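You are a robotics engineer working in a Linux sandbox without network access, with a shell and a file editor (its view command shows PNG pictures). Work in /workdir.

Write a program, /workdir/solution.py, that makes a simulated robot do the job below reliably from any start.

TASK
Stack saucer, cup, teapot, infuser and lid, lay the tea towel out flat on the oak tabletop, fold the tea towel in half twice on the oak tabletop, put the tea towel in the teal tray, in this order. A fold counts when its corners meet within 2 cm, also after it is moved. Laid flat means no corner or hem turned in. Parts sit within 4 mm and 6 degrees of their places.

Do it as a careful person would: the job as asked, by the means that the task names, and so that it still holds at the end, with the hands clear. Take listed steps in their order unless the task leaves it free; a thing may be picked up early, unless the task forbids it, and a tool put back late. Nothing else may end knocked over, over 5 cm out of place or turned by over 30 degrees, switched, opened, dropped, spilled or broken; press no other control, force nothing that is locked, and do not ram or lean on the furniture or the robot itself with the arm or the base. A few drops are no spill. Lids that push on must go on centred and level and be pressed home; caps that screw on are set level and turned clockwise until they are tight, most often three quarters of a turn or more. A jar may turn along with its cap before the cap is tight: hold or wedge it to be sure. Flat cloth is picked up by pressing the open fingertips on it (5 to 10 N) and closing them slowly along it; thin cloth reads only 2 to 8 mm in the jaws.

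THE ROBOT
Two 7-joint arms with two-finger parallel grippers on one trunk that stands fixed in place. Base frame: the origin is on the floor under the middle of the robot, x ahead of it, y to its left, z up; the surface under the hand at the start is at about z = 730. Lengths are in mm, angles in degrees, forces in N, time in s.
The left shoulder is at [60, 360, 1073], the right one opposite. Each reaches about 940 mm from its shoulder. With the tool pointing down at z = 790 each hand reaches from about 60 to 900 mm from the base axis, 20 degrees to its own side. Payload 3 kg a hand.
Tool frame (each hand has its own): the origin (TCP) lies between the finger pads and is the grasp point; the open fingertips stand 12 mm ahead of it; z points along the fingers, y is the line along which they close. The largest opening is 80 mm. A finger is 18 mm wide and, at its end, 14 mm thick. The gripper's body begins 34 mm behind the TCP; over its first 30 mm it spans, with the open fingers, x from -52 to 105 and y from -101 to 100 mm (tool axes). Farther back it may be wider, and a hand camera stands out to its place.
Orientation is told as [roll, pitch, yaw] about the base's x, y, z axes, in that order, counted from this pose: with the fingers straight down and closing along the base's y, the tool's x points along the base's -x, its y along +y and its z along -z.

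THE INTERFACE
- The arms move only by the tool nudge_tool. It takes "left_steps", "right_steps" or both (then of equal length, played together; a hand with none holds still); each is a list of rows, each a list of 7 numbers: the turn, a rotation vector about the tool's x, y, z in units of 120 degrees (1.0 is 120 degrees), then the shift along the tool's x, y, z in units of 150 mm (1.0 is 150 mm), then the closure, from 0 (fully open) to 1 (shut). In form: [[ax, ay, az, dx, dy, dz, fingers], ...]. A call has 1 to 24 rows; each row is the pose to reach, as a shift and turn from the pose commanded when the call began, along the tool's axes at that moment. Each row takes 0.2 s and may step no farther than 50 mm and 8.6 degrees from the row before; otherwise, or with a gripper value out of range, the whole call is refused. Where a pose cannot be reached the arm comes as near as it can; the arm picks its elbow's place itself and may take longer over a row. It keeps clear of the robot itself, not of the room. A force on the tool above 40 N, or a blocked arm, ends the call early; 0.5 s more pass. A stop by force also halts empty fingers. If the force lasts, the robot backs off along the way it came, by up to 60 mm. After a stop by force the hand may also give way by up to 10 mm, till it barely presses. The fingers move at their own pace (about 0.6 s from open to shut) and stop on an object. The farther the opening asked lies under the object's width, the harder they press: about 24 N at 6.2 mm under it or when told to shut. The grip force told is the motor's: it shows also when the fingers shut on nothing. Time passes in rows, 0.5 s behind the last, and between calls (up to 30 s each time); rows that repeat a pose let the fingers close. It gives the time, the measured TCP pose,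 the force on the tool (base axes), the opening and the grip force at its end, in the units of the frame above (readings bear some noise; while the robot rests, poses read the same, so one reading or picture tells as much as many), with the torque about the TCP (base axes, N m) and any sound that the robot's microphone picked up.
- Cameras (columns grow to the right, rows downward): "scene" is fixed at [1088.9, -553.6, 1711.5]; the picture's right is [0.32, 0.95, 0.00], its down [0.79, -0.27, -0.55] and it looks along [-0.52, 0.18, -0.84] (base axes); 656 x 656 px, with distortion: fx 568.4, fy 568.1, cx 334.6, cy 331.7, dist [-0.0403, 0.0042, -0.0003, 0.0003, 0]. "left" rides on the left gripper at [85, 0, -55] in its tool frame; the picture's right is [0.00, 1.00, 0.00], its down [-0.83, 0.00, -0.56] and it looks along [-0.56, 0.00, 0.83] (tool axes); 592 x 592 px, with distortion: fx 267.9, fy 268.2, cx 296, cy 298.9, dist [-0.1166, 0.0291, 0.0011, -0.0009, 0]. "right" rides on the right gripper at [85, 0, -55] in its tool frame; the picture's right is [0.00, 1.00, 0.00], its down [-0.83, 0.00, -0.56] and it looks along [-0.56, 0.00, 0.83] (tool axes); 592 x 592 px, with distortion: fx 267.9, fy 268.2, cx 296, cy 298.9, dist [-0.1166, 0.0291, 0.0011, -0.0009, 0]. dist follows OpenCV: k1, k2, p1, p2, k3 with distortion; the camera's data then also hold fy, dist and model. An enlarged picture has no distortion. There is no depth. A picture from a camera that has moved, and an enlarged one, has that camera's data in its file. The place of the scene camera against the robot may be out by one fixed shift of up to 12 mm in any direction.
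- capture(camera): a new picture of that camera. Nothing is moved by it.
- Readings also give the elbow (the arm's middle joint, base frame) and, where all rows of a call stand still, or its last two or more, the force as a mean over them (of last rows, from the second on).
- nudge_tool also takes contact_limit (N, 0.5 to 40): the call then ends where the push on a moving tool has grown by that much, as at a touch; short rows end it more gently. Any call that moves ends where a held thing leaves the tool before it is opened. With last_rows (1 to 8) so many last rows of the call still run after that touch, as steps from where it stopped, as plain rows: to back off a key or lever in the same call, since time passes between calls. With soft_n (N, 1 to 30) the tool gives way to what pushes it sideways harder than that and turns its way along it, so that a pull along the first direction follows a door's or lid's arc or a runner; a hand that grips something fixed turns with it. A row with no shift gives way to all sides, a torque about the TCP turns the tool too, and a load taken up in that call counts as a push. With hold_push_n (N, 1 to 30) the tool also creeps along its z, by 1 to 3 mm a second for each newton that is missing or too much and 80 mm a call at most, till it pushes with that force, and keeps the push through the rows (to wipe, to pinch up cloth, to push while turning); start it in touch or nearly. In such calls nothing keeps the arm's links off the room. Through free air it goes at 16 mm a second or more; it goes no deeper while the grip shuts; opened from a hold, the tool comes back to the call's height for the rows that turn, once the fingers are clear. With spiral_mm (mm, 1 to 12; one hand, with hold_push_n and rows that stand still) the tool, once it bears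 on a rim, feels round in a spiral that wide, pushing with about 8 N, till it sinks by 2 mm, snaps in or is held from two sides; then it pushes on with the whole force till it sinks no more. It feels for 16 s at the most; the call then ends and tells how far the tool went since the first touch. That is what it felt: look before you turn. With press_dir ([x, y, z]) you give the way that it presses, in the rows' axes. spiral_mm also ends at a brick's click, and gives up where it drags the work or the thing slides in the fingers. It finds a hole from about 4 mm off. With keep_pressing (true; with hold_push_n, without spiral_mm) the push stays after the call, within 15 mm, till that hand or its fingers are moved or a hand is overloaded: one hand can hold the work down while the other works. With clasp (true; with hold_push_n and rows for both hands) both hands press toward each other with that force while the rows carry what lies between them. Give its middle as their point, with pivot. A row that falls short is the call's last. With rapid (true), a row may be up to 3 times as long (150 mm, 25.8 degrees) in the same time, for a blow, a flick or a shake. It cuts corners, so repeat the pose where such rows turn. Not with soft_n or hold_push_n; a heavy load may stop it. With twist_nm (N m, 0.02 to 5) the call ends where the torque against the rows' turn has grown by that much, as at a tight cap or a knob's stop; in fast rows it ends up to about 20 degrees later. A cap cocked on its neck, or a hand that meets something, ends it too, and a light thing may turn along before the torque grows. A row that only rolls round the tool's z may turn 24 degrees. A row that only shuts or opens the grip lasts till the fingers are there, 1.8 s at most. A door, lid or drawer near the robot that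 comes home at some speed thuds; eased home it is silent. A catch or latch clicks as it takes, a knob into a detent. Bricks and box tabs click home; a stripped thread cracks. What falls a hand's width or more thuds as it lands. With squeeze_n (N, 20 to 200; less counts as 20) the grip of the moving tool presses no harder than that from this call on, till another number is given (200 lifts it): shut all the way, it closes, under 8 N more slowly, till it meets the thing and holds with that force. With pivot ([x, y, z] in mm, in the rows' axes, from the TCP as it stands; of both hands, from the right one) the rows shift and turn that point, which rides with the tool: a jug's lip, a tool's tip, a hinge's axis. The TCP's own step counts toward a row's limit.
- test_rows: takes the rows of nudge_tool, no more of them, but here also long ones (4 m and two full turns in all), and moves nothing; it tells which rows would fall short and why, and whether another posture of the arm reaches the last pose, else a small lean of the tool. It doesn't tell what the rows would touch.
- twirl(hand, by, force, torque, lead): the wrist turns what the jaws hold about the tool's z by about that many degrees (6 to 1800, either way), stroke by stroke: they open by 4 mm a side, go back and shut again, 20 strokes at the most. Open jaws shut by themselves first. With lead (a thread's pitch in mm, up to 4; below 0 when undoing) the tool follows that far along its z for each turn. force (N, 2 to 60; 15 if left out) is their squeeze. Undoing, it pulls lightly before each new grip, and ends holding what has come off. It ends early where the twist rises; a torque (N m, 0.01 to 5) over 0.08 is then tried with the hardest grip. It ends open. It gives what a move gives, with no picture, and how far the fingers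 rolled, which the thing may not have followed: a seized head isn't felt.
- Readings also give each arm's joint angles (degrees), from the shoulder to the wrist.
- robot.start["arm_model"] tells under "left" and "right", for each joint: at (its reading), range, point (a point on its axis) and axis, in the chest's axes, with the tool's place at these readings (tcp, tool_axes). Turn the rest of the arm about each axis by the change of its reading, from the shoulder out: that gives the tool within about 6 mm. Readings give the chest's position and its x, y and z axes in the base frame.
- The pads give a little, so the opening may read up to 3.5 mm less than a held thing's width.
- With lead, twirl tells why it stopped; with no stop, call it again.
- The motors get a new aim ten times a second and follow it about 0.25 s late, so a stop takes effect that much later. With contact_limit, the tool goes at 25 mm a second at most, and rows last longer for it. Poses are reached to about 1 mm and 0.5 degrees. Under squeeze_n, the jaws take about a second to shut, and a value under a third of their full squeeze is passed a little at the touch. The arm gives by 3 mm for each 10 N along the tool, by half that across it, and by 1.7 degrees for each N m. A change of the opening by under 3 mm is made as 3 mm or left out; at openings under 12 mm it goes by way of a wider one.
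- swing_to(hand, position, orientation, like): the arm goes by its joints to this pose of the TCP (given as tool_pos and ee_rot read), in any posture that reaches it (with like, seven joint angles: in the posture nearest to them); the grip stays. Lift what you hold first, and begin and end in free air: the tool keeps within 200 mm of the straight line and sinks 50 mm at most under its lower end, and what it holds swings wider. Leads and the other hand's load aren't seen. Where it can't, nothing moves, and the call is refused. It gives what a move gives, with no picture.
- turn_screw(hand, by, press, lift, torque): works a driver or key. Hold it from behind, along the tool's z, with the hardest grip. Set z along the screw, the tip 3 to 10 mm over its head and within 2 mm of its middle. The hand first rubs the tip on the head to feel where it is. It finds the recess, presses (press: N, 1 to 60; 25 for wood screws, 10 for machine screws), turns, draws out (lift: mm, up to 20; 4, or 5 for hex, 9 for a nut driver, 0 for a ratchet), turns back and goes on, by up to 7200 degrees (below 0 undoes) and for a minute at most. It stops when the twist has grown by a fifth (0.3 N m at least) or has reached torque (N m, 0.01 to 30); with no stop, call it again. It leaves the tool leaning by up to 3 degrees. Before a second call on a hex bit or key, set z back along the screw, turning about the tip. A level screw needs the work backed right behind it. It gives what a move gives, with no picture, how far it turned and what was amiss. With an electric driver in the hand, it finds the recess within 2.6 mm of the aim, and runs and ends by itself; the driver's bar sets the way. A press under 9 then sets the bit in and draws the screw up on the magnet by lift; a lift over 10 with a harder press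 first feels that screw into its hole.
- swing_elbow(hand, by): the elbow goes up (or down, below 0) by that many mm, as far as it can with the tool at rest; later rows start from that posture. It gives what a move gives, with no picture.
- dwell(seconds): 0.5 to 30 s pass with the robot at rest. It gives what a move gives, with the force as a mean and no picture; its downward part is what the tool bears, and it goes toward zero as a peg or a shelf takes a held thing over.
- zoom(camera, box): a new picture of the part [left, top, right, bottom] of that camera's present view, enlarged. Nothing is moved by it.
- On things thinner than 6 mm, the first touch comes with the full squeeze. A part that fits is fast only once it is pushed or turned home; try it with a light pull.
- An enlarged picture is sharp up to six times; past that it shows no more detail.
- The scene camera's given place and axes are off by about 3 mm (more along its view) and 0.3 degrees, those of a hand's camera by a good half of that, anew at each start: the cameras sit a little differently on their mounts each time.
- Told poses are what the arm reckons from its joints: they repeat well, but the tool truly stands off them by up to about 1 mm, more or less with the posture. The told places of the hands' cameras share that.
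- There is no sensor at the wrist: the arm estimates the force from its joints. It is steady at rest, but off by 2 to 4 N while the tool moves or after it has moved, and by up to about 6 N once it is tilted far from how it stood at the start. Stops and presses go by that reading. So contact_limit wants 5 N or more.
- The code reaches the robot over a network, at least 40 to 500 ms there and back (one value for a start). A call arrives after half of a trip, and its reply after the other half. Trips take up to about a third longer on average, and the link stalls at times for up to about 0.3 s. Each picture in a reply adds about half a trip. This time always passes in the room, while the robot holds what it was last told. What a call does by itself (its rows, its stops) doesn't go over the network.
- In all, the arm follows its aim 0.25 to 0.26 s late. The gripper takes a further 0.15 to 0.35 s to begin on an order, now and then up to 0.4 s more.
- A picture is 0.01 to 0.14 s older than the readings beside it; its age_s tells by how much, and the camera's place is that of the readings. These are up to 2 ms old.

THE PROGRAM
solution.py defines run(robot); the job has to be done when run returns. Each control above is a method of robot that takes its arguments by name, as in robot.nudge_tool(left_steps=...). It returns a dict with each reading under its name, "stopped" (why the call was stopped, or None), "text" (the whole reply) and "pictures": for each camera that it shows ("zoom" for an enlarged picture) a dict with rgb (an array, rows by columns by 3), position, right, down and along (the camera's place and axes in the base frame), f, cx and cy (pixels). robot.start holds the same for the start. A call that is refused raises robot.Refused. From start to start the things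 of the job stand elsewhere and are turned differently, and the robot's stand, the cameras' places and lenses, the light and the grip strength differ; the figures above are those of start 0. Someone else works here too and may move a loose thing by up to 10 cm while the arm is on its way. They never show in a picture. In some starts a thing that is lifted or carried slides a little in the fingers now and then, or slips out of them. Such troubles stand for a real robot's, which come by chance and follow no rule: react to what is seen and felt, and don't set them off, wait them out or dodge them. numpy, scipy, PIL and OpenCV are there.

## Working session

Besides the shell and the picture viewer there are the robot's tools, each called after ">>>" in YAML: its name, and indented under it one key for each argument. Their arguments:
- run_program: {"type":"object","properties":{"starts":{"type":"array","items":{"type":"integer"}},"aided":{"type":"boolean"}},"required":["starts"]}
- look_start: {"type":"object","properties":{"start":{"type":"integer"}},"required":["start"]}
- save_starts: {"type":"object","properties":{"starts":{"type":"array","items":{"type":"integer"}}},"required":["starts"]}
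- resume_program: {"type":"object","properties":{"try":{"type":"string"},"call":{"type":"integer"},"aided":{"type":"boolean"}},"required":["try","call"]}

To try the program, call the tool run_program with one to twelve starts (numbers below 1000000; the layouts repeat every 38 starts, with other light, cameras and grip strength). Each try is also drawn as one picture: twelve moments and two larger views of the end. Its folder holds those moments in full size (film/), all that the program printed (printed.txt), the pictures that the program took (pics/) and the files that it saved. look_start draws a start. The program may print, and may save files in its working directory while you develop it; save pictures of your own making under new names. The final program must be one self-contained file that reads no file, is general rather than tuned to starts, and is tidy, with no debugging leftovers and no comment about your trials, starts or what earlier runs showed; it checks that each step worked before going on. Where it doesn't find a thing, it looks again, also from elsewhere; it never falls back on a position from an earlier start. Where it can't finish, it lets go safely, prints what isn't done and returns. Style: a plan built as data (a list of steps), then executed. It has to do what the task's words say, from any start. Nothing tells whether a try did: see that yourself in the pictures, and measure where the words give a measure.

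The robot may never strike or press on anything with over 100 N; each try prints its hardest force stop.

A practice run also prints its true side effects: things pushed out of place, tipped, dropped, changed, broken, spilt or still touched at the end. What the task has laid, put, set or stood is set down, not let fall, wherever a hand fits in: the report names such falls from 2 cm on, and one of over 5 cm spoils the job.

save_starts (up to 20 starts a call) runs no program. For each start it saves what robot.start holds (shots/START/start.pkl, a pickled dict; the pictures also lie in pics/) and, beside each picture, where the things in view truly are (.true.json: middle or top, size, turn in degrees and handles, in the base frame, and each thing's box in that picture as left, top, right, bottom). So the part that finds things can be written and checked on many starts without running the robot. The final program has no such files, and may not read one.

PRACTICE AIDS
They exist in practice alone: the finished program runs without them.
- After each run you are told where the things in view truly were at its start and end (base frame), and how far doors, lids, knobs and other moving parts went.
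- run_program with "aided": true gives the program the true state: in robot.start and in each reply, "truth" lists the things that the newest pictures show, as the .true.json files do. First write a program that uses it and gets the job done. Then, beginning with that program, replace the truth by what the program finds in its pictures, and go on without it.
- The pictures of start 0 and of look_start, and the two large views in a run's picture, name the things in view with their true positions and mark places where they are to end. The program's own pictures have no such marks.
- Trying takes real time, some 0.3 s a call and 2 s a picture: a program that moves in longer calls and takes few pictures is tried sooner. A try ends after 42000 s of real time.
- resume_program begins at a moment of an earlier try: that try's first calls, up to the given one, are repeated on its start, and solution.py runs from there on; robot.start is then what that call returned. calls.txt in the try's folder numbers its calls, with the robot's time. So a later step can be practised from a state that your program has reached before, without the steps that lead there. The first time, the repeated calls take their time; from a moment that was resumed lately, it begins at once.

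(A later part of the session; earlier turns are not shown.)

```bash
cd /workdir; ls dev; wc -l dev/*.py; cat dev/b.sh
```

```text
air.py
b.sh
b062
b063
b064
b069
b078
b092
b112
c1.py
cloth.py
cloth_061.py
core.py
crop.py
dbg.py
dev_main.py
e1.py
e10.py
e11.py
e12.py
e13.py
e14.py
e2.py
e20.py
e21.py
e22.py
e23.py
e24.py
e25.py
e26.py
e27.py
e28.py
e29.py
e3.py
e30.py
e31.py
e32.py
e33.py
e34.py
e35.py
e4.py
e40.py
e41.py
e42.py
e43.py
e44.py
e45.py
e46.py
e47.py
e48.py
e49.py
e5.py
e50.py
e51.py
e52.py
e53.py
e54.py
e55.py
e56.py
e57.py
e6.py
e7.py
e8.py
e9.py
ex.py
f1.py
fake.py
fold.py
fold_061.py
hooks.py
ik.py
job.py
k.txt
ld.py
lib0.py
m.sh
m1.py
m2.py
main.py
mock.py
mont.py
p1.py
p10.py
p11.py
p12.py
p13.py
p14.py
p15.py
p2.py
p3.py
p4.py
p5.py
p6.py
p7.py
p8.py
p9.py
plan1.py
plan2.py
plan3.py
poses.py
queue.json
r.py
s.sh
show.py
sight.py
stack.py
summ.py
summ2.py
tea.py
top.py
towel.py
towel_061.py
towel_oldfold.py
tv.py
x.sh
x27.py
x28.py
x29.py
    26 dev/air.py
    12 dev/c1.py
   489 dev/cloth.py
   382 dev/cloth_061.py
   422 dev/core.py
    11 dev/crop.py
    72 dev/dbg.py
     6 dev/dev_main.py
    12 dev/e1.py
    22 dev/e10.py
    19 dev/e11.py
    18 dev/e12.py
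    11 dev/e13.py
    34 dev/e14.py
    48 dev/e2.py
    45 dev/e20.py
    15 dev/e21.py
    22 dev/e22.py
    19 dev/e23.py
    25 dev/e24.py
    57 dev/e25.py
    83 dev/e26.py
    96 dev/e27.py
   107 dev/e28.py
   105 dev/e29.py
    42 dev/e3.py
    25 dev/e30.py
     7 dev/e31.py
    18 dev/e32.py
    25 dev/e33.py
    25 dev/e34.py
    57 dev/e35.py
    20 dev/e4.py
    41 dev/e40.py
    33 dev/e41.py
    33 dev/e42.py
    45 dev/e43.py
    29 dev/e44.py
    38 dev/e45.py
    12 dev/e46.py
    34 dev/e47.py
    48 dev/e48.py
    43 dev/e49.py
    10 dev/e5.py
    92 dev/e50.py
    78 dev/e51.py
    99 dev/e52.py
    75 dev/e53.py
    88 dev/e54.py
    53 dev/e55.py
    55 dev/e56.py
    66 dev/e57.py
    13 dev/e6.py
    16 dev/e7.py
    19 dev/e8.py
    26 dev/e9.py
    53 dev/ex.py
    47 dev/f1.py
    34 dev/fake.py
   265 dev/fold.py
   172 dev/fold_061.py
    22 dev/hooks.py
    23 dev/ik.py
   223 dev/job.py
    36 dev/ld.py
    60 dev/lib0.py
    11 dev/m1.py
    21 dev/m2.py
    54 dev/main.py
    95 dev/mock.py
    10 dev/mont.py
    30 dev/p1.py
     9 dev/p10.py
    10 dev/p11.py
    14 dev/p12.py
    16 dev/p13.py
     8 dev/p14.py
     9 dev/p15.py
    23 dev/p2.py
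    25 dev/p3.py
    10 dev/p4.py
     9 dev/p5.py
    18 dev/p6.py
    18 dev/p7.py
     9 dev/p8.py
    16 dev/p9.py
    25 dev/plan1.py
    11 dev/plan2.py
     9 dev/plan3.py
    22 dev/poses.py
    20 dev/r.py
    11 dev/show.py
   128 dev/sight.py
   261 dev/stack.py
    22 dev/summ.py
    17 dev/summ2.py
   192 dev/tea.py
    25 dev/top.py
   621 dev/towel.py
   410 dev/towel_061.py
    82 dev/towel_oldfold.py
    18 dev/tv.py
    49 dev/x27.py
    60 dev/x28.py
    58 dev/x29.py
  6814 total
#!/bin/bash
cd /workdir/dev; cat core.py sight.py tea.py job.py stack.py cloth.py towel.py fold.py main.py dbg.py poses.py hooks.py ${1:-dev_main}.py > ../solution.py; python -c "import ast;ast.parse(open('../solution.py').read())"
```

```bash
cd /workdir; cat dev/cloth.py
```

```text
# ---------------------------------------------------------------- seeing the towel

TOWEL = np.array([392.0, 270.0])


def yellowness(view):
    red, yellow, _ = np.moveaxis(view.tones, -1, 0)
    return (ramp(yellow - red, 0.28, 0.62) * ramp(red, -0.2, -0.05)).astype(np.float32)


def outer_contour(mask):
    """The columns and rows round a mask's largest patch."""
    return max(cv2.findContours(mask.astype(np.uint8), cv2.RETR_EXTERNAL, cv2.CHAIN_APPROX_NONE)[0], key=len)[:, 0]


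@dataclass
class Tip:
    """A pointed place of the outline, with ways to pinch it (a cost, the middle and the tool's yaw).

    free is its distance from the nearest notch, where another flap may begin to cover it.
    """
    point: np.ndarray
    angle: float
    pinches: list
    free: float = np.inf


class Outline:
    """The towel as it shows from above: its area, its middle, and points 2 mm apart round its rim."""
    CELL = 1.5

    def __init__(self, views, table):
        points = table.grid(TABLE_HALF[0] + 45.0, TABLE_HALF[1], self.CELL, 2.0)[:-int(45.0 / self.CELL)]
        cover, count = pooled(views, [yellowness(view) for view in views], points)
        labels, number = ndimage.label(ndimage.binary_opening(ndimage.gaussian_filter(cover, 0.7) > 0.5))
        sizes = np.bincount(labels.ravel(), minlength=2)[1:] * self.CELL ** 2
        if sizes.max() < 1500.0:
            raise Failed("the towel was not seen")
        mask = ndimage.binary_fill_holes(labels == np.argmax(sizes) + 1)
        self.area, self.middle = mask.sum() * self.CELL ** 2, points[mask].mean(0)
        columns, rows = outer_contour(mask).T
        rim = ndimage.gaussian_filter1d(points[rows, columns], 1.0, axis=0, mode="wrap")
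        length = np.cumsum(norm(rim - np.roll(rim, 1, 0)))
        chosen = np.searchsorted(length, np.arange(0.0, length[-1], 2.0))
        self.rim, self.sure = rim[chosen], ndimage.binary_erosion(count > 0, iterations=3, border_value=1)[rows, columns][chosen]
        if np.cross(self.rim, np.roll(self.rim, -1, 0))[:, 2].sum() < 0:
            self.rim, self.sure = self.rim[::-1], self.sure[::-1]
        self.rim += np.cross(unit(np.roll(self.rim, -2, 0) - np.roll(self.rim, 2, 0)), UP) * self.CELL / 2

    def angles(self, reach):
        """The inner angle at each point of the rim, between chords over so many points, and the way that halves it."""
        ahead, behind = (unit(np.roll(self.rim, way * reach, 0) - self.rim) for way in (-1, 1))
        return (heading(behind) - heading(ahead)) % 360.0, unit(ahead + behind)

    def tips(self):
        rim, count, (angle, halving), (bend, _) = self.rim, len(self.rim), self.angles(18), self.angles(9)
        sharpest = (angle == ndimage.minimum_filter1d(angle, 31, mode="wrap")) & (angle < 140.0)
        notches = rim[(bend == ndimage.maximum_filter1d(bend, 21, mode="wrap")) & (bend > 205.0)]
        tips = []
        for i in np.flatnonzero(sharpest & ndimage.minimum_filter1d(self.sure, 31, mode="wrap")):
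            pinches = []
            for way in (1, -1):
                near, middle, far, across = (rim[(i + way * k) % count] for k in (4, 15, 27, -15))
                inward = np.cross(UP, unit(far - near)) * way
                point = middle + inward * min(12.0, norm(across - middle) / 2)
                pinches += [(abs(skew) / 4.0, point, heading(inward) + skew) for skew in (0.0, -20.0, 20.0)]
            pinches += [(cost, rim[i] + halving[i] * 34.0, heading(halving[i]) + skew) for cost, skew in ((12.0, 90.0), (18.0, 0.0))]
            tips.append(Tip(rim[i], angle[i], pinches, norm(notches - rim[i]).min(initial=np.inf)))
        return tips

    def box(self, angle):
        """The frame and the size of the rectangle that the rim follows, with u nearest to this heading."""
        centre, _, turned = cv2.minAreaRect(self.rim[:, :2].astype(np.float32))
        frame = Frame((*centre, 0.0), angle + wrap(turned - angle, 90.0))
        for _ in range(3):
            local = frame.local(self.rim)[:, :2]
            half, sides, slopes = np.abs(local).max(0), np.zeros((2, 2)), []
            for axis, sign in product((0, 1), (-1, 1)):
                on = (local[:, axis] * sign > half[axis] / 2) & (np.abs(local[:, 1 - axis]) < 0.7 * half[1 - axis])
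                along, out = local[on, 1 - axis], local[on, axis]
                if on.sum() < 10:
                    return frame, 2 * half
                sides[axis, (sign + 1) // 2] = np.median(out)
                slopes.append((np.polyfit(along, out, 1)[0] * (1 if axis else -1), half[1 - axis] ** 2))
            slope = np.average(np.array(slopes)[:, 0], weights=np.array(slopes)[:, 1])
            frame = Frame(frame.at(*sides.mean(1)), frame.angle + np.degrees(np.arctan(slope)))
        return frame, sides[:, 1] - sides[:, 0]

    def edges_across(self, frame, u, band=25.0):
        """Where the rim lies on both sides of a frame's u axis, near this place along it."""
        local = frame.local(self.rim)
        near = local[np.abs(local[:, 0] - u) < band, 1]
        if not (np.any(near < 0) and np.any(near > 0)):
            raise Failed("the towel has lost its shape")
        return np.array([np.median(near[near < 0]), np.median(near[near > 0])])

    def dents(self, frame, size):
        """How far the rim stays from each corner of a rectangle, and its deepest dent anywhere."""
        corners = frame.at(size[0] / 2 * np.array([-1, -1, 1, 1]), size[1] / 2 * np.array([-1, 1, -1, 1]), 2.0)
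        return norm(self.rim - corners[:, None]).min(1), -frame.outside(size / 2, self.rim).min()

    def bluntness(self, frame, size):
        """How far the rim stays from the point where its two straight runs would meet, at each corner."""
        local, gaps = frame.local(self.rim)[:, :2], []
        for signs in product((-1, 1), repeat=2):
            inside = size / 2 - local * signs
            runs = [inside[(inside[:, axis] < 25.0) & (np.abs(inside[:, 1 - axis] - 42.0) < 17.0), axis] for axis in (0, 1)]
            gaps.append(norm(inside - [np.median(run) for run in runs]).min() if all(map(len, runs)) else np.inf)
        return np.array(gaps)


def see_towel(job, closely=False):
    """The outline of the towel on the table. Closely takes two looks from right above it."""
    views = []
    for place in (job.towel, job.table.at(-120.0, -150.0), job.table.at(-120.0, 120.0), job.table.at(100.0, 0.0)):
        if closely and not views:
            hand = job.hover(place, 360.0)
            views.append(job.capture(hand))
            job.turn_half_round(hand)
            views.append(job.capture(hand))
        else:
            views.append(job.look(place, 430.0))
        try:
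            outline = Outline(views, job.table)
        except Failed:
            continue
        job.towel = outline.middle
        note('towel', outline)
        if outline.sure.mean() > 0.97 or len(views) > 3:
            return outline
    raise Lost("the towel was not found")


def scene_width(job, frame):
    """How wide the scene camera shows the towel across a frame's u axis, near its centre, where no arm hides it."""
    view, points = job.capture("scene"), frame.grid(30.0, 220.0, 5.0, 2.0)
    cover, seen = view.sample(yellowness(view), points)
    for hand in HANDS:
        offsets = posed_balls(hand, *job.rig.aim[hand]) - points[..., None, :]
        seen &= np.all(norm(np.cross(offsets, unit(view.origin - points)[..., None, :])) > BALLS + 15.0, -1)
    hidden = ~seen & (np.abs(frame.local(points)[..., 1]) < TOWEL[1] / 2)
    note('hidden', hidden.mean())
    return 5.0 * np.median(np.sum((cover > 0.5) & seen | hidden, 1))


def lower_tips(view, guess):
    """Rays to the lowest places of the hanging towel's outline in a picture, with the outline's angle at each.

    Cloth seen edge-on is pale, so the outline takes in whatever is faintly yellow and joins the plainly yellow part.
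    """
    across = np.cross(unit(at_height(guess - view.origin, 0.0)), UP)
    points = guess + np.arange(-200.0, 200.0)[:, None] * across + np.arange(-150.0, 310.0)[:, None, None] * UP
    tones, seen = view.sample(view.tones, points)
    red, yellow, _ = np.moveaxis(tones, -1, 0)
    labels = ndimage.label(seen & (yellow - red > 0.45) & (red > -0.1))[0]
    plain = np.isin(labels, np.flatnonzero(np.bincount(labels.ravel())[1:] > 300) + 1)
    if not plain.any():
        raise Failed("the hanging towel was not seen")
    tint, away = yellow - 0.7 * np.abs(red), ndimage.distance_transform_edt(~plain)
    faint = seen & (away < 55.0) & (tint > np.median(tint[(away > 25.0) & (away < 90.0)]) + 0.1)
    tips = []
    for mask in (plain, faint | plain):
        labels = ndimage.label(mask, np.ones((3, 3)))[0]
        rim = outer_contour(labels == np.argmax(np.bincount(labels[plain])))
        before, after = (unit(np.roll(rim, way * 14, 0) - rim) for way in (1, -1))
        angle = np.degrees(np.arccos(np.clip(np.sum(before * after, -1), -1.0, 1.0)))
        height = rim[:, 1] + angle / 8.0
        lowest = (height == ndimage.minimum_filter1d(height, 41, mode="wrap")) & (height < height.min() + 70.0)
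        tips += [(unit(points[rim[i, 1], rim[i, 0]] - view.origin), angle[i])
                 for i in sorted(np.flatnonzero(lowest), key=height.take)[:3]]
    return tips


def lowest_point(views, guess):
    """The lowest place of the hanging towel on which the views agree, and whether it is plainly a corner."""
    sightings, options = [[(view.origin, *tip) for tip in lower_tips(view, guess)] for view in views], []
    for some in [sightings, *combinations(sightings, 2)]:
        for origins, rays, angles in (zip(*tips) for tips in product(*some)):
            off_ray = [np.eye(3) - np.outer(ray, ray) for ray in rays]
            point = np.linalg.solve(sum(off_ray), sum(x @ origin for x, origin in zip(off_ray, origins)))
            apart = max(norm(x @ (point - origin)) for x, origin in zip(off_ray, origins))
            doubt = 8.0 * apart if some is sightings else 24.0 * apart + 60.0
            cost = point[2] + doubt + max(angles) / 4.0 + IMPOSSIBLE * (norm(point - guess) > 330.0)
            options.append((cost, point, doubt < 100.0 and max(angles) < 130.0))
    return min(options, key=lambda option: option[0])[1:]


# ---------------------------------------------------------------- handling cloth

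@dataclass
class Grip:
    """How to pinch: the push, the fingers' gap when set down and when the pleat stands, and their rise then.

    They close through the gaps in shut only till they bear on the pleat, since a hard squeeze makes layers slide on
    each other. A pleat that reads thinner than least has not taken every layer; one thicker than most has doubled.
    """
    push: float
    gap: float
    narrow: float
    rise: float = 0.0
    shut: tuple = ()
    least: float = 0.6
    most: float = np.inf


NIP = Grip(9.0, 42.0, 14.0, 2.6, (0.0,))
WIDE_NIP = Grip(9.0, 56.0, 16.0, 2.6, (0.0,))
ONE_LAYER = Grip(9.0, 50.0, 18.0, 3.1, (3.1,))
TWO_LAYERS = Grip(16.0, 54.0, 20.0, 2.0, (1.5,), 2.9, 9.0)
PRESSED = Grip(9.0, 54.0, 0.01, least=3.3, most=9.0)
SCOOP = Grip(9.0, 45.0, 18.0, 2.6, (5.3, 2.0), 3.4, 7.5)
PRESSING_LEANS = (-40.0, -30.0, -20.0, -12.0, -6.0, 0.0, 6.0, 12.0, 20.0, 30.0, 40.0)


def clear_of_trays(job, points):
    return np.minimum(job.tray.outside(TRAY_HALF, points), job.tea_tray.outside(TEA_TRAY_HALF, points))


def clear_of_china(job, points, radius=0.0):
    """How far points, or level discs round them, are from the tea things with their handles."""
    room = np.inf
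    for part, placing in job.placings.items():
        reach = max([part.radius] + [r for r, _ in part.limbs]) / 2 + part.radius / 2
        beside = norm((points - placing.foot)[..., :2]) - reach - radius
        room = np.minimum(room, np.maximum(beside, points[..., 2] - placing.foot[2] - part.height))
    return room


def arm_room(job, hand, p, axes):
    """How far a whole arm stays above the trays and off the tea things."""
    undersides = posed_balls(hand, p, axes) - UP * BALLS[:, None]
    return min(clear_of_china(job, undersides, BALLS).min(), undersides[:, 2].min() - TABLE_Z - TRAY_RIM)


def forearm_cost(job, balls):
    """A cost that grows as the wrist or the forearm nears the tea things. The balls leave some 12 mm to spare."""
    room = clear_of_china(job, balls - UP * BALLS[:, None], BALLS)[..., 3:].min(-1)
    return lacking(room, 10.0, 3.0) + (room < -12.0) * IMPOSSIBLE


def asides(stage, tilt):
    """How two hands that are close lean their tools toward each other, which keeps the arms apart.

    Hands that stand back to back, with their cameras outward, need little of that. A tilt turns both tools about the
    line from the left hand to the right one, as far as the table leaves room.
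    """
    if len(stage) == 1:
        return dict.fromkeys(stage, 0.0)
    line = at_height(stage["right"][0] - stage["left"][0], 0.0)
    inward = {"left": unit(line), "right": -unit(line)}
    backs = sum(ramp(np.sum(bearing(stage[hand][1]) * inward[hand], -1), 0.8, 0.95) for hand in HANDS)
    lean = 0.36 * ramp(304.0 - 62.0 * backs - norm(line), 0.0, 55.0)
    most = 14.0 + np.degrees(np.arcsin(np.clip((stage["left"][0][..., 2] - TABLE_Z - 16.0) / 107.0, 0.0, 1.0)))
    slope = np.tan(np.radians(np.clip(tilt, -most, most)))
    return {hand: inward[hand] * (lean * np.hypot(slope, 1.0))[..., None] + np.cross(UP, unit(line)) * slope[..., None] for hand in HANDS}


def poses_of(stage, tilt=0.0):
    return {hand: (stage[hand][0], leant_for_reach(hand, *stage[hand], aside)) for hand, aside in asides(stage, tilt).items()}


def stage_of(poses):
    return {hand: (p, yaw_of(axes)) for hand, (p, axes) in poses.items()}


def headroom(job, p, pointing, yaw):
    """How far the lower corners of the gripper's body stay above the table and off the trays."""
    camera, across = tool_sides(pointing, yaw)
    corners = np.array([p - 34.0 * pointing + x * camera + y * across for x, y, z in HAND_BODY if z == -34.0])
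    heights = corners[..., 2] - TABLE_Z
    return np.min([np.maximum(frame.outside(half, corners), heights - top) for frame, half, top in (
        (job.table, TABLE_HALF, 0.0), (job.tray, TRAY_HALF, TRAY_RIM + 6.0), (job.tea_tray, TEA_TRAY_HALF, TEA_TRAY_RIM + 6.0))], (0, 1))


def stage_cost(job, stage, upright=30.0, tilt=0.0):
    """The cost of hands at places, given as {hand: (positions, yaws)} for any number of candidates at once."""
    cost, arms = 0.0, []
    for hand, aside in asides(stage, tilt).items():
        p, yaw = stage[hand]
        pointing, reached = pointing_for_reach(hand, p, aside)
        arms.append(arm_balls(hand, p, pointing, yaw))
        cost = cost + upright * (1.0 - np.sum(pointing * unit(aside - UP), -1)) + ~reached * IMPOSSIBLE
        cost = cost + lacking(160.0 - np.abs(wrist_roll(hand, p, yaw)), 25.0, 4.0) + column_cost(arms[-1])
        room = clear_of_china(job, arms[-1][..., :6, :] - UP * 35.0, 45.0).min(-1)
        cost = cost + lacking(room, 35.0, 4.0) + lacking(room, 20.0, 1.0) + np.minimum(forearm_cost(job, arms[-1]), 300.0)
        cost = cost + lacking(headroom(job, p, pointing, yaw), 11.0, 0.3) + lacking(wrist_bend(hand, arms[-1]), -4.0, 2.5)
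        for frame, half, rim in ((job.tray, TRAY_HALF, TRAY_RIM), (job.tea_tray, TEA_TRAY_HALF, TEA_TRAY_RIM)):
            cost = cost + lacking(np.maximum(frame.outside(half, p), p[..., 2] - TABLE_Z - rim + 28.0), 55.0, 1.5)
        cost = cost + lacking(p[..., 0], 230.0) + lacking(-job.table.local(p)[..., 0], 125.0 - TABLE_HALF[0], 2.0)
    return cost + crowding(*arms, *(SHOULDER[other(hand)][None] for hand in stage if len(stage) == 1))


def candidate(index, shape, stage):
    """One candidate's stage out of a stage of many."""
    return {hand: (np.broadcast_to(p, (*shape, 3))[index], np.broadcast_to(yaw, shape)[index])
            for hand, (p, yaw) in stage.items()}


def legs_through(job, stages, tilt=0.0):
    """Legs through stages, with the tools leant for reach. Two hands turn round each other without parting.

    A tilt sets in on the way from the first stage to the second.
    """
    now, legs = stage_of(job.rig.aim), []
    for count, stage in enumerate(stages):
        rolls = {hand: [wrist_roll(hand, *now[hand]), wrist_roll(hand, *stage[hand])] for hand in stage}
        parts = max(max(abs(rolls[hand][1] - rolls[hand][0]) / 60.0, norm(p - now[hand][0]) / 170.0)
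                    for hand, (p, _) in stage.items())
        for share in np.linspace(0.0, 1.0, int(parts) + 2)[1:]:
            places = {hand: now[hand][0] + (p - now[hand][0]) * share for hand, (p, _) in stage.items()}
            if len(stage) == 2:
                spans = [at_height(x["left"][0] - x["right"][0], 0.0) for x in (now, stage)]
                angle = heading(spans[0]) + wrap(heading(spans[1]) - heading(spans[0])) * share
                half = bearing(angle) * np.interp(share, (0, 1), norm(spans)) / 2
                middle = (places["left"] + places["right"]) / 2
                places = {hand: at_height(middle + half * side, places[hand][2]) for hand, side in zip(HANDS, (1, -1))}
            legs.append(poses_of({hand: (p, np.interp(share, (0, 1), rolls[hand]) - wrist_roll(hand, p, 0.0))
                                  for hand, p in places.items()}, tilt * ramp(count + share, 1.0, 2.0)))
        now.update(stage)
    return legs


def choose(job, what, costs, legs_of):
    """The index of the cheapest candidate whose legs clear everything and pass a dry run, or nearly do."""
    order, posts, best = np.argsort(costs, axis=None), job.posts(), (IMPOSSIBLE, None)
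    job.rig.raise_elbows(*HANDS)
    for flat in order[RANKS[RANKS < len(order)]]:
        index = np.unravel_index(flat, costs.shape)
        if costs[index] < best[0]:
            legs = legs_of(index)
            rows = job.rig.samples(legs, 60.0, 30.0)[1:]
            room = min((job.clearance(p, axes, 20.0, posts) for row in rows for p, axes, _ in row.values()), default=np.inf)
            short = job.rig.shortfall(legs) if room > 8.0 else np.inf
            note('choose', what[:22], costs[index], room, short, [(hand[0], job.table.local(p).astype(int), int(wrap(yaw_of(y) - job.table.angle))) for hand, (p, y) in legs[-1].items()] if short < 45 else '')
            if short < 45.0 and costs[index] + 2.0 * short < best[0]:
                best = (costs[index] + 2.0 * short, index)
    if best[1] is None:
        raise Stuck("no way was found to " + what)
    return best[1]


def convey(job, stages, step=40.0, tilt=0.0):
    """Takes the cloth through stages and checks that the hands still have it."""
    arrived = job.rig.play(legs_through(job, stages, tilt), step=step, persist=4, slack=28.0)
    note('convey', 'towel')
    if not all(job.holds(hand) for stage in stages for hand in stage):
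        raise Failed("the towel slipped out of the fingers")
    if not arrived:
        raise Stuck("the hands did not get through with the towel")


def raised(job, hands, h):
    """The stage in which the hands have risen, if need be, to a height above the table."""
    return {hand: (at_height(p, max(p[2], TABLE_Z + h)), yaw) for hand, (p, yaw) in stage_of(job.rig.aim).items() if hand in hands}


def pressing_cost(job, hand, p, axes, gap, posts):
    """A cost for how badly a hand could press on the table in a pose. No tray's rim may be near or between the fingers."""
    cost = job.pose_cost(hand, p, axes, gap, posts) + chatter_cost(hand, p, axes[:, 2])
    if cost >= IMPOSSIBLE:
        return cost
    balls, across = posed_balls(hand, p, axes), p + np.linspace(-1.0, 1.0, 11)[:, None] * axes[:, 1] * (gap / 2 + 14.0)
    cost += (np.abs(clear_of_trays(job, across)).min() < 18.0) * IMPOSSIBLE
    return cost + lacking(wrist_bend(hand, balls), 3.0, 2.5) + forearm_cost(job, balls)


def press_poses(job, hand, ways, gap):
    """Costs and poses for setting both fingertips on the cloth, from ways to do so: a cost, the middle and the yaw."""
    posts, options = job.posts(), []
    for (extra, point, yaw), half_turn, lean in product(ways, (0.0, 180.0), PRESSING_LEANS):
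        axes = tool_axes(yaw + half_turn, lean)
        p = at_height(point, TABLE_Z + 2.0 - TIP * axes[2, 2] + 9.0 * abs(axes[2, 0]))
        cost = extra + pressing_cost(job, hand, p, axes, gap, posts) + abs(lean) + lacking(30.0, abs(lean), 2.0)
        if cost < IMPOSSIBLE:
            options.append((cost + job.turn_cost(hand, p, axes) / 4, {hand: (p, axes)}))
    return options


def press_pairs(job, ways, gap):
    """The same for both hands at once, from each hand's ways."""
    options = [press_poses(job, hand, ways[hand], gap) for hand in HANDS]
    if not all(options):
        return []
    left, right = (np.array([posed_balls(hand, *poses[hand]) for _, poses in some]) for hand, some in zip(HANDS, options))
    crowds = crowding(left[:, None], right) / 2
    return [(a[0] + b[0] + crowd, {**a[1], **b[1]})
            for (a, b), crowd in zip(product(*options), crowds.ravel()) if crowd < IMPOSSIBLE / 2]


def reachable(job, options, gap):
    """The poses of the cheapest option (cost, {hand: pose}) that a dry run finds a way to, and up from."""
    options = sorted((option for option in options if option[0] < IMPOSSIBLE), key=lambda option: option[0])
    for rank in RANKS[RANKS < len(options)]:
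        poses = options[rank][1]
        job.park(*(hand for hand in HANDS if hand not in poses or rank > 2 or job.rig.twisted(hand)))
        lifted = poses_of({hand: (p + UP * 140.0, yaw_of(axes)) for hand, (p, axes) in poses.items()})
        if job.rig.can(job.legs_to(above(poses, gap)) + [poses, lifted]):
            note('reach', rank, options[rank][0], [(hand[0], job.table.local(p)[:2], yaw_of(axes) - job.table.angle, np.degrees(np.arccos(-axes[2, 2] * 0.999999))) for hand, (p, axes) in poses.items()])
            return poses
    raise Stuck("the hands do not get to the towel")


def above(poses, gap):
    return {hand: (p + UP * 60.0, axes, gap) for hand, (p, axes) in poses.items()}


def touch_down(job, poses, gap):
    """Brings the open fingertips to just above the cloth at poses ({hand: (position, axes)})."""
    job.outline = None
    job.go(above(poses, gap))
    job.rig.play([{hand: (p + UP * h,) for hand, (p, _) in poses.items()} for h in (16.0, 9.0, 5.0)], step=24.0)


def bear(job, hands, force, narrow=None):
    """Presses the fingertips on the cloth under them and may slowly change their gap."""
    rig = job.rig
    downs, gap = {hand: -rig.aim[hand][1][2] for hand in hands}, max(rig.gap[hand] for hand in hands)
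    alike = np.ptp(list(downs.values()), axis=0).max() < 0.2
    for some in [list(hands)] if alike else [[hand] for hand in hands]:
        down = [float(x) for x in unit(sum(downs[hand] for hand in some))]
        for rest in (6, 2, 2):
            legs = [dict(dict.fromkeys(some, ()), rows=rest)]
            if narrow:
                legs.append(dict(dict.fromkeys(some, (None, None, narrow)), rows=int(abs(gap - narrow) / 4.0)))
            rig.play(legs, persist=2, hold_push_n=force, press_dir=down)
            if "passed its limit" not in (rig.reading["stopped"] or ""):
                break
            rig.gap.update({hand: rig.width(hand) for hand in some})


def press(job, poses, gap, force, narrow=None):
    touch_down(job, poses, gap)
    bear(job, poses, force, narrow)


def close_on_pleats(job, hands, grip):
    """Takes the pressure off the fingertips and closes them on the pleats that stand between them."""
    rig = job.rig
    risen = {hand: (rig.aim[hand][0] + UP * grip.rise,) for hand in hands}
    give = {hand: 0.4 * np.clip(rig.force(hand)[2], 0.0, grip.push) for hand in hands}
    rig.play([dict({hand: (risen[hand][0] + UP * give[hand],) for hand in hands}, rows=2)])
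    rig.settle(*hands)
    for gap in grip.shut:
        closing = dict(dict.fromkeys(hands, (None, None, gap)), rows=3 if gap == grip.shut[0] else 1)
        rig.play([risen, closing, dict.fromkeys(hands, ())], persist=2)
        if all(rig.reading[hand + "_finger_force"] > 3.0 for hand in hands):
            break


def pinch(job, poses, grip):
    """Gathers pleats under the fingertips and closes on them. Tells whether every hand has one."""
    job.cornered -= set(poses)
    press(job, poses, grip.gap, grip.push, grip.narrow)
    job.rig.settle(*poses)
    if grip.shut:
        close_on_pleats(job, poses, grip)
    note('pinch', grip.narrow, [(job.rig.width(hand), job.rig.reading[hand + '_finger_force']) for hand in poses], 'towel')
    return all(grip.least < job.rig.width(hand) < grip.most for hand in poses)


def smooth(job, hands, grip):
    """Smooths pleats out by opening the fingertips while they press on the cloth."""
    job.rig.play([dict.fromkeys(hands, (None, None, 12.0))])
    bear(job, hands, grip.push, grip.gap + 6.0)
    release(job, hands, grip.gap + 6.0)


def release(job, hands, gap=50.0, onward=()):
    """Opens the hands and lifts them away, after going onward through any stages, which tips the pleat over."""
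    rig = job.rig
    if not hands:
        return
    job.cornered -= set(hands)
    rig.play([dict.fromkeys(hands, (None, None, gap))])
    legs = legs_through(job, onward) or [{hand: (rig.aim[hand][0] + UP * 8.0,) for hand in hands}]
    rig.play(legs + [{hand: (pose[0] + UP * 80.0,) for hand, pose in legs[-1].items()}], step=30.0, persist=2)


def stretch(job, longest):
    """Parts the hands slowly until the cloth between them is taut. Gives how far apart they then are."""
    rig = job.rig
    span = rig.aim["left"][0] - rig.aim["right"][0]
    outward = unit(span) * max(longest - norm(span), 6.0) / 2
    stage = {hand: (rig.aim[hand][0] + outward * side, yaw_of(rig.aim[hand][1])) for hand, side in zip(HANDS, (1, -1))}
    rig.play([poses_of(stage)], step=10.0, contact_limit=6.0)
    note('stretch', norm(rig.pose("left")[0] - rig.pose("right")[0]), 'towel')
    return norm(rig.pose("left")[0] - rig.pose("right")[0])
```

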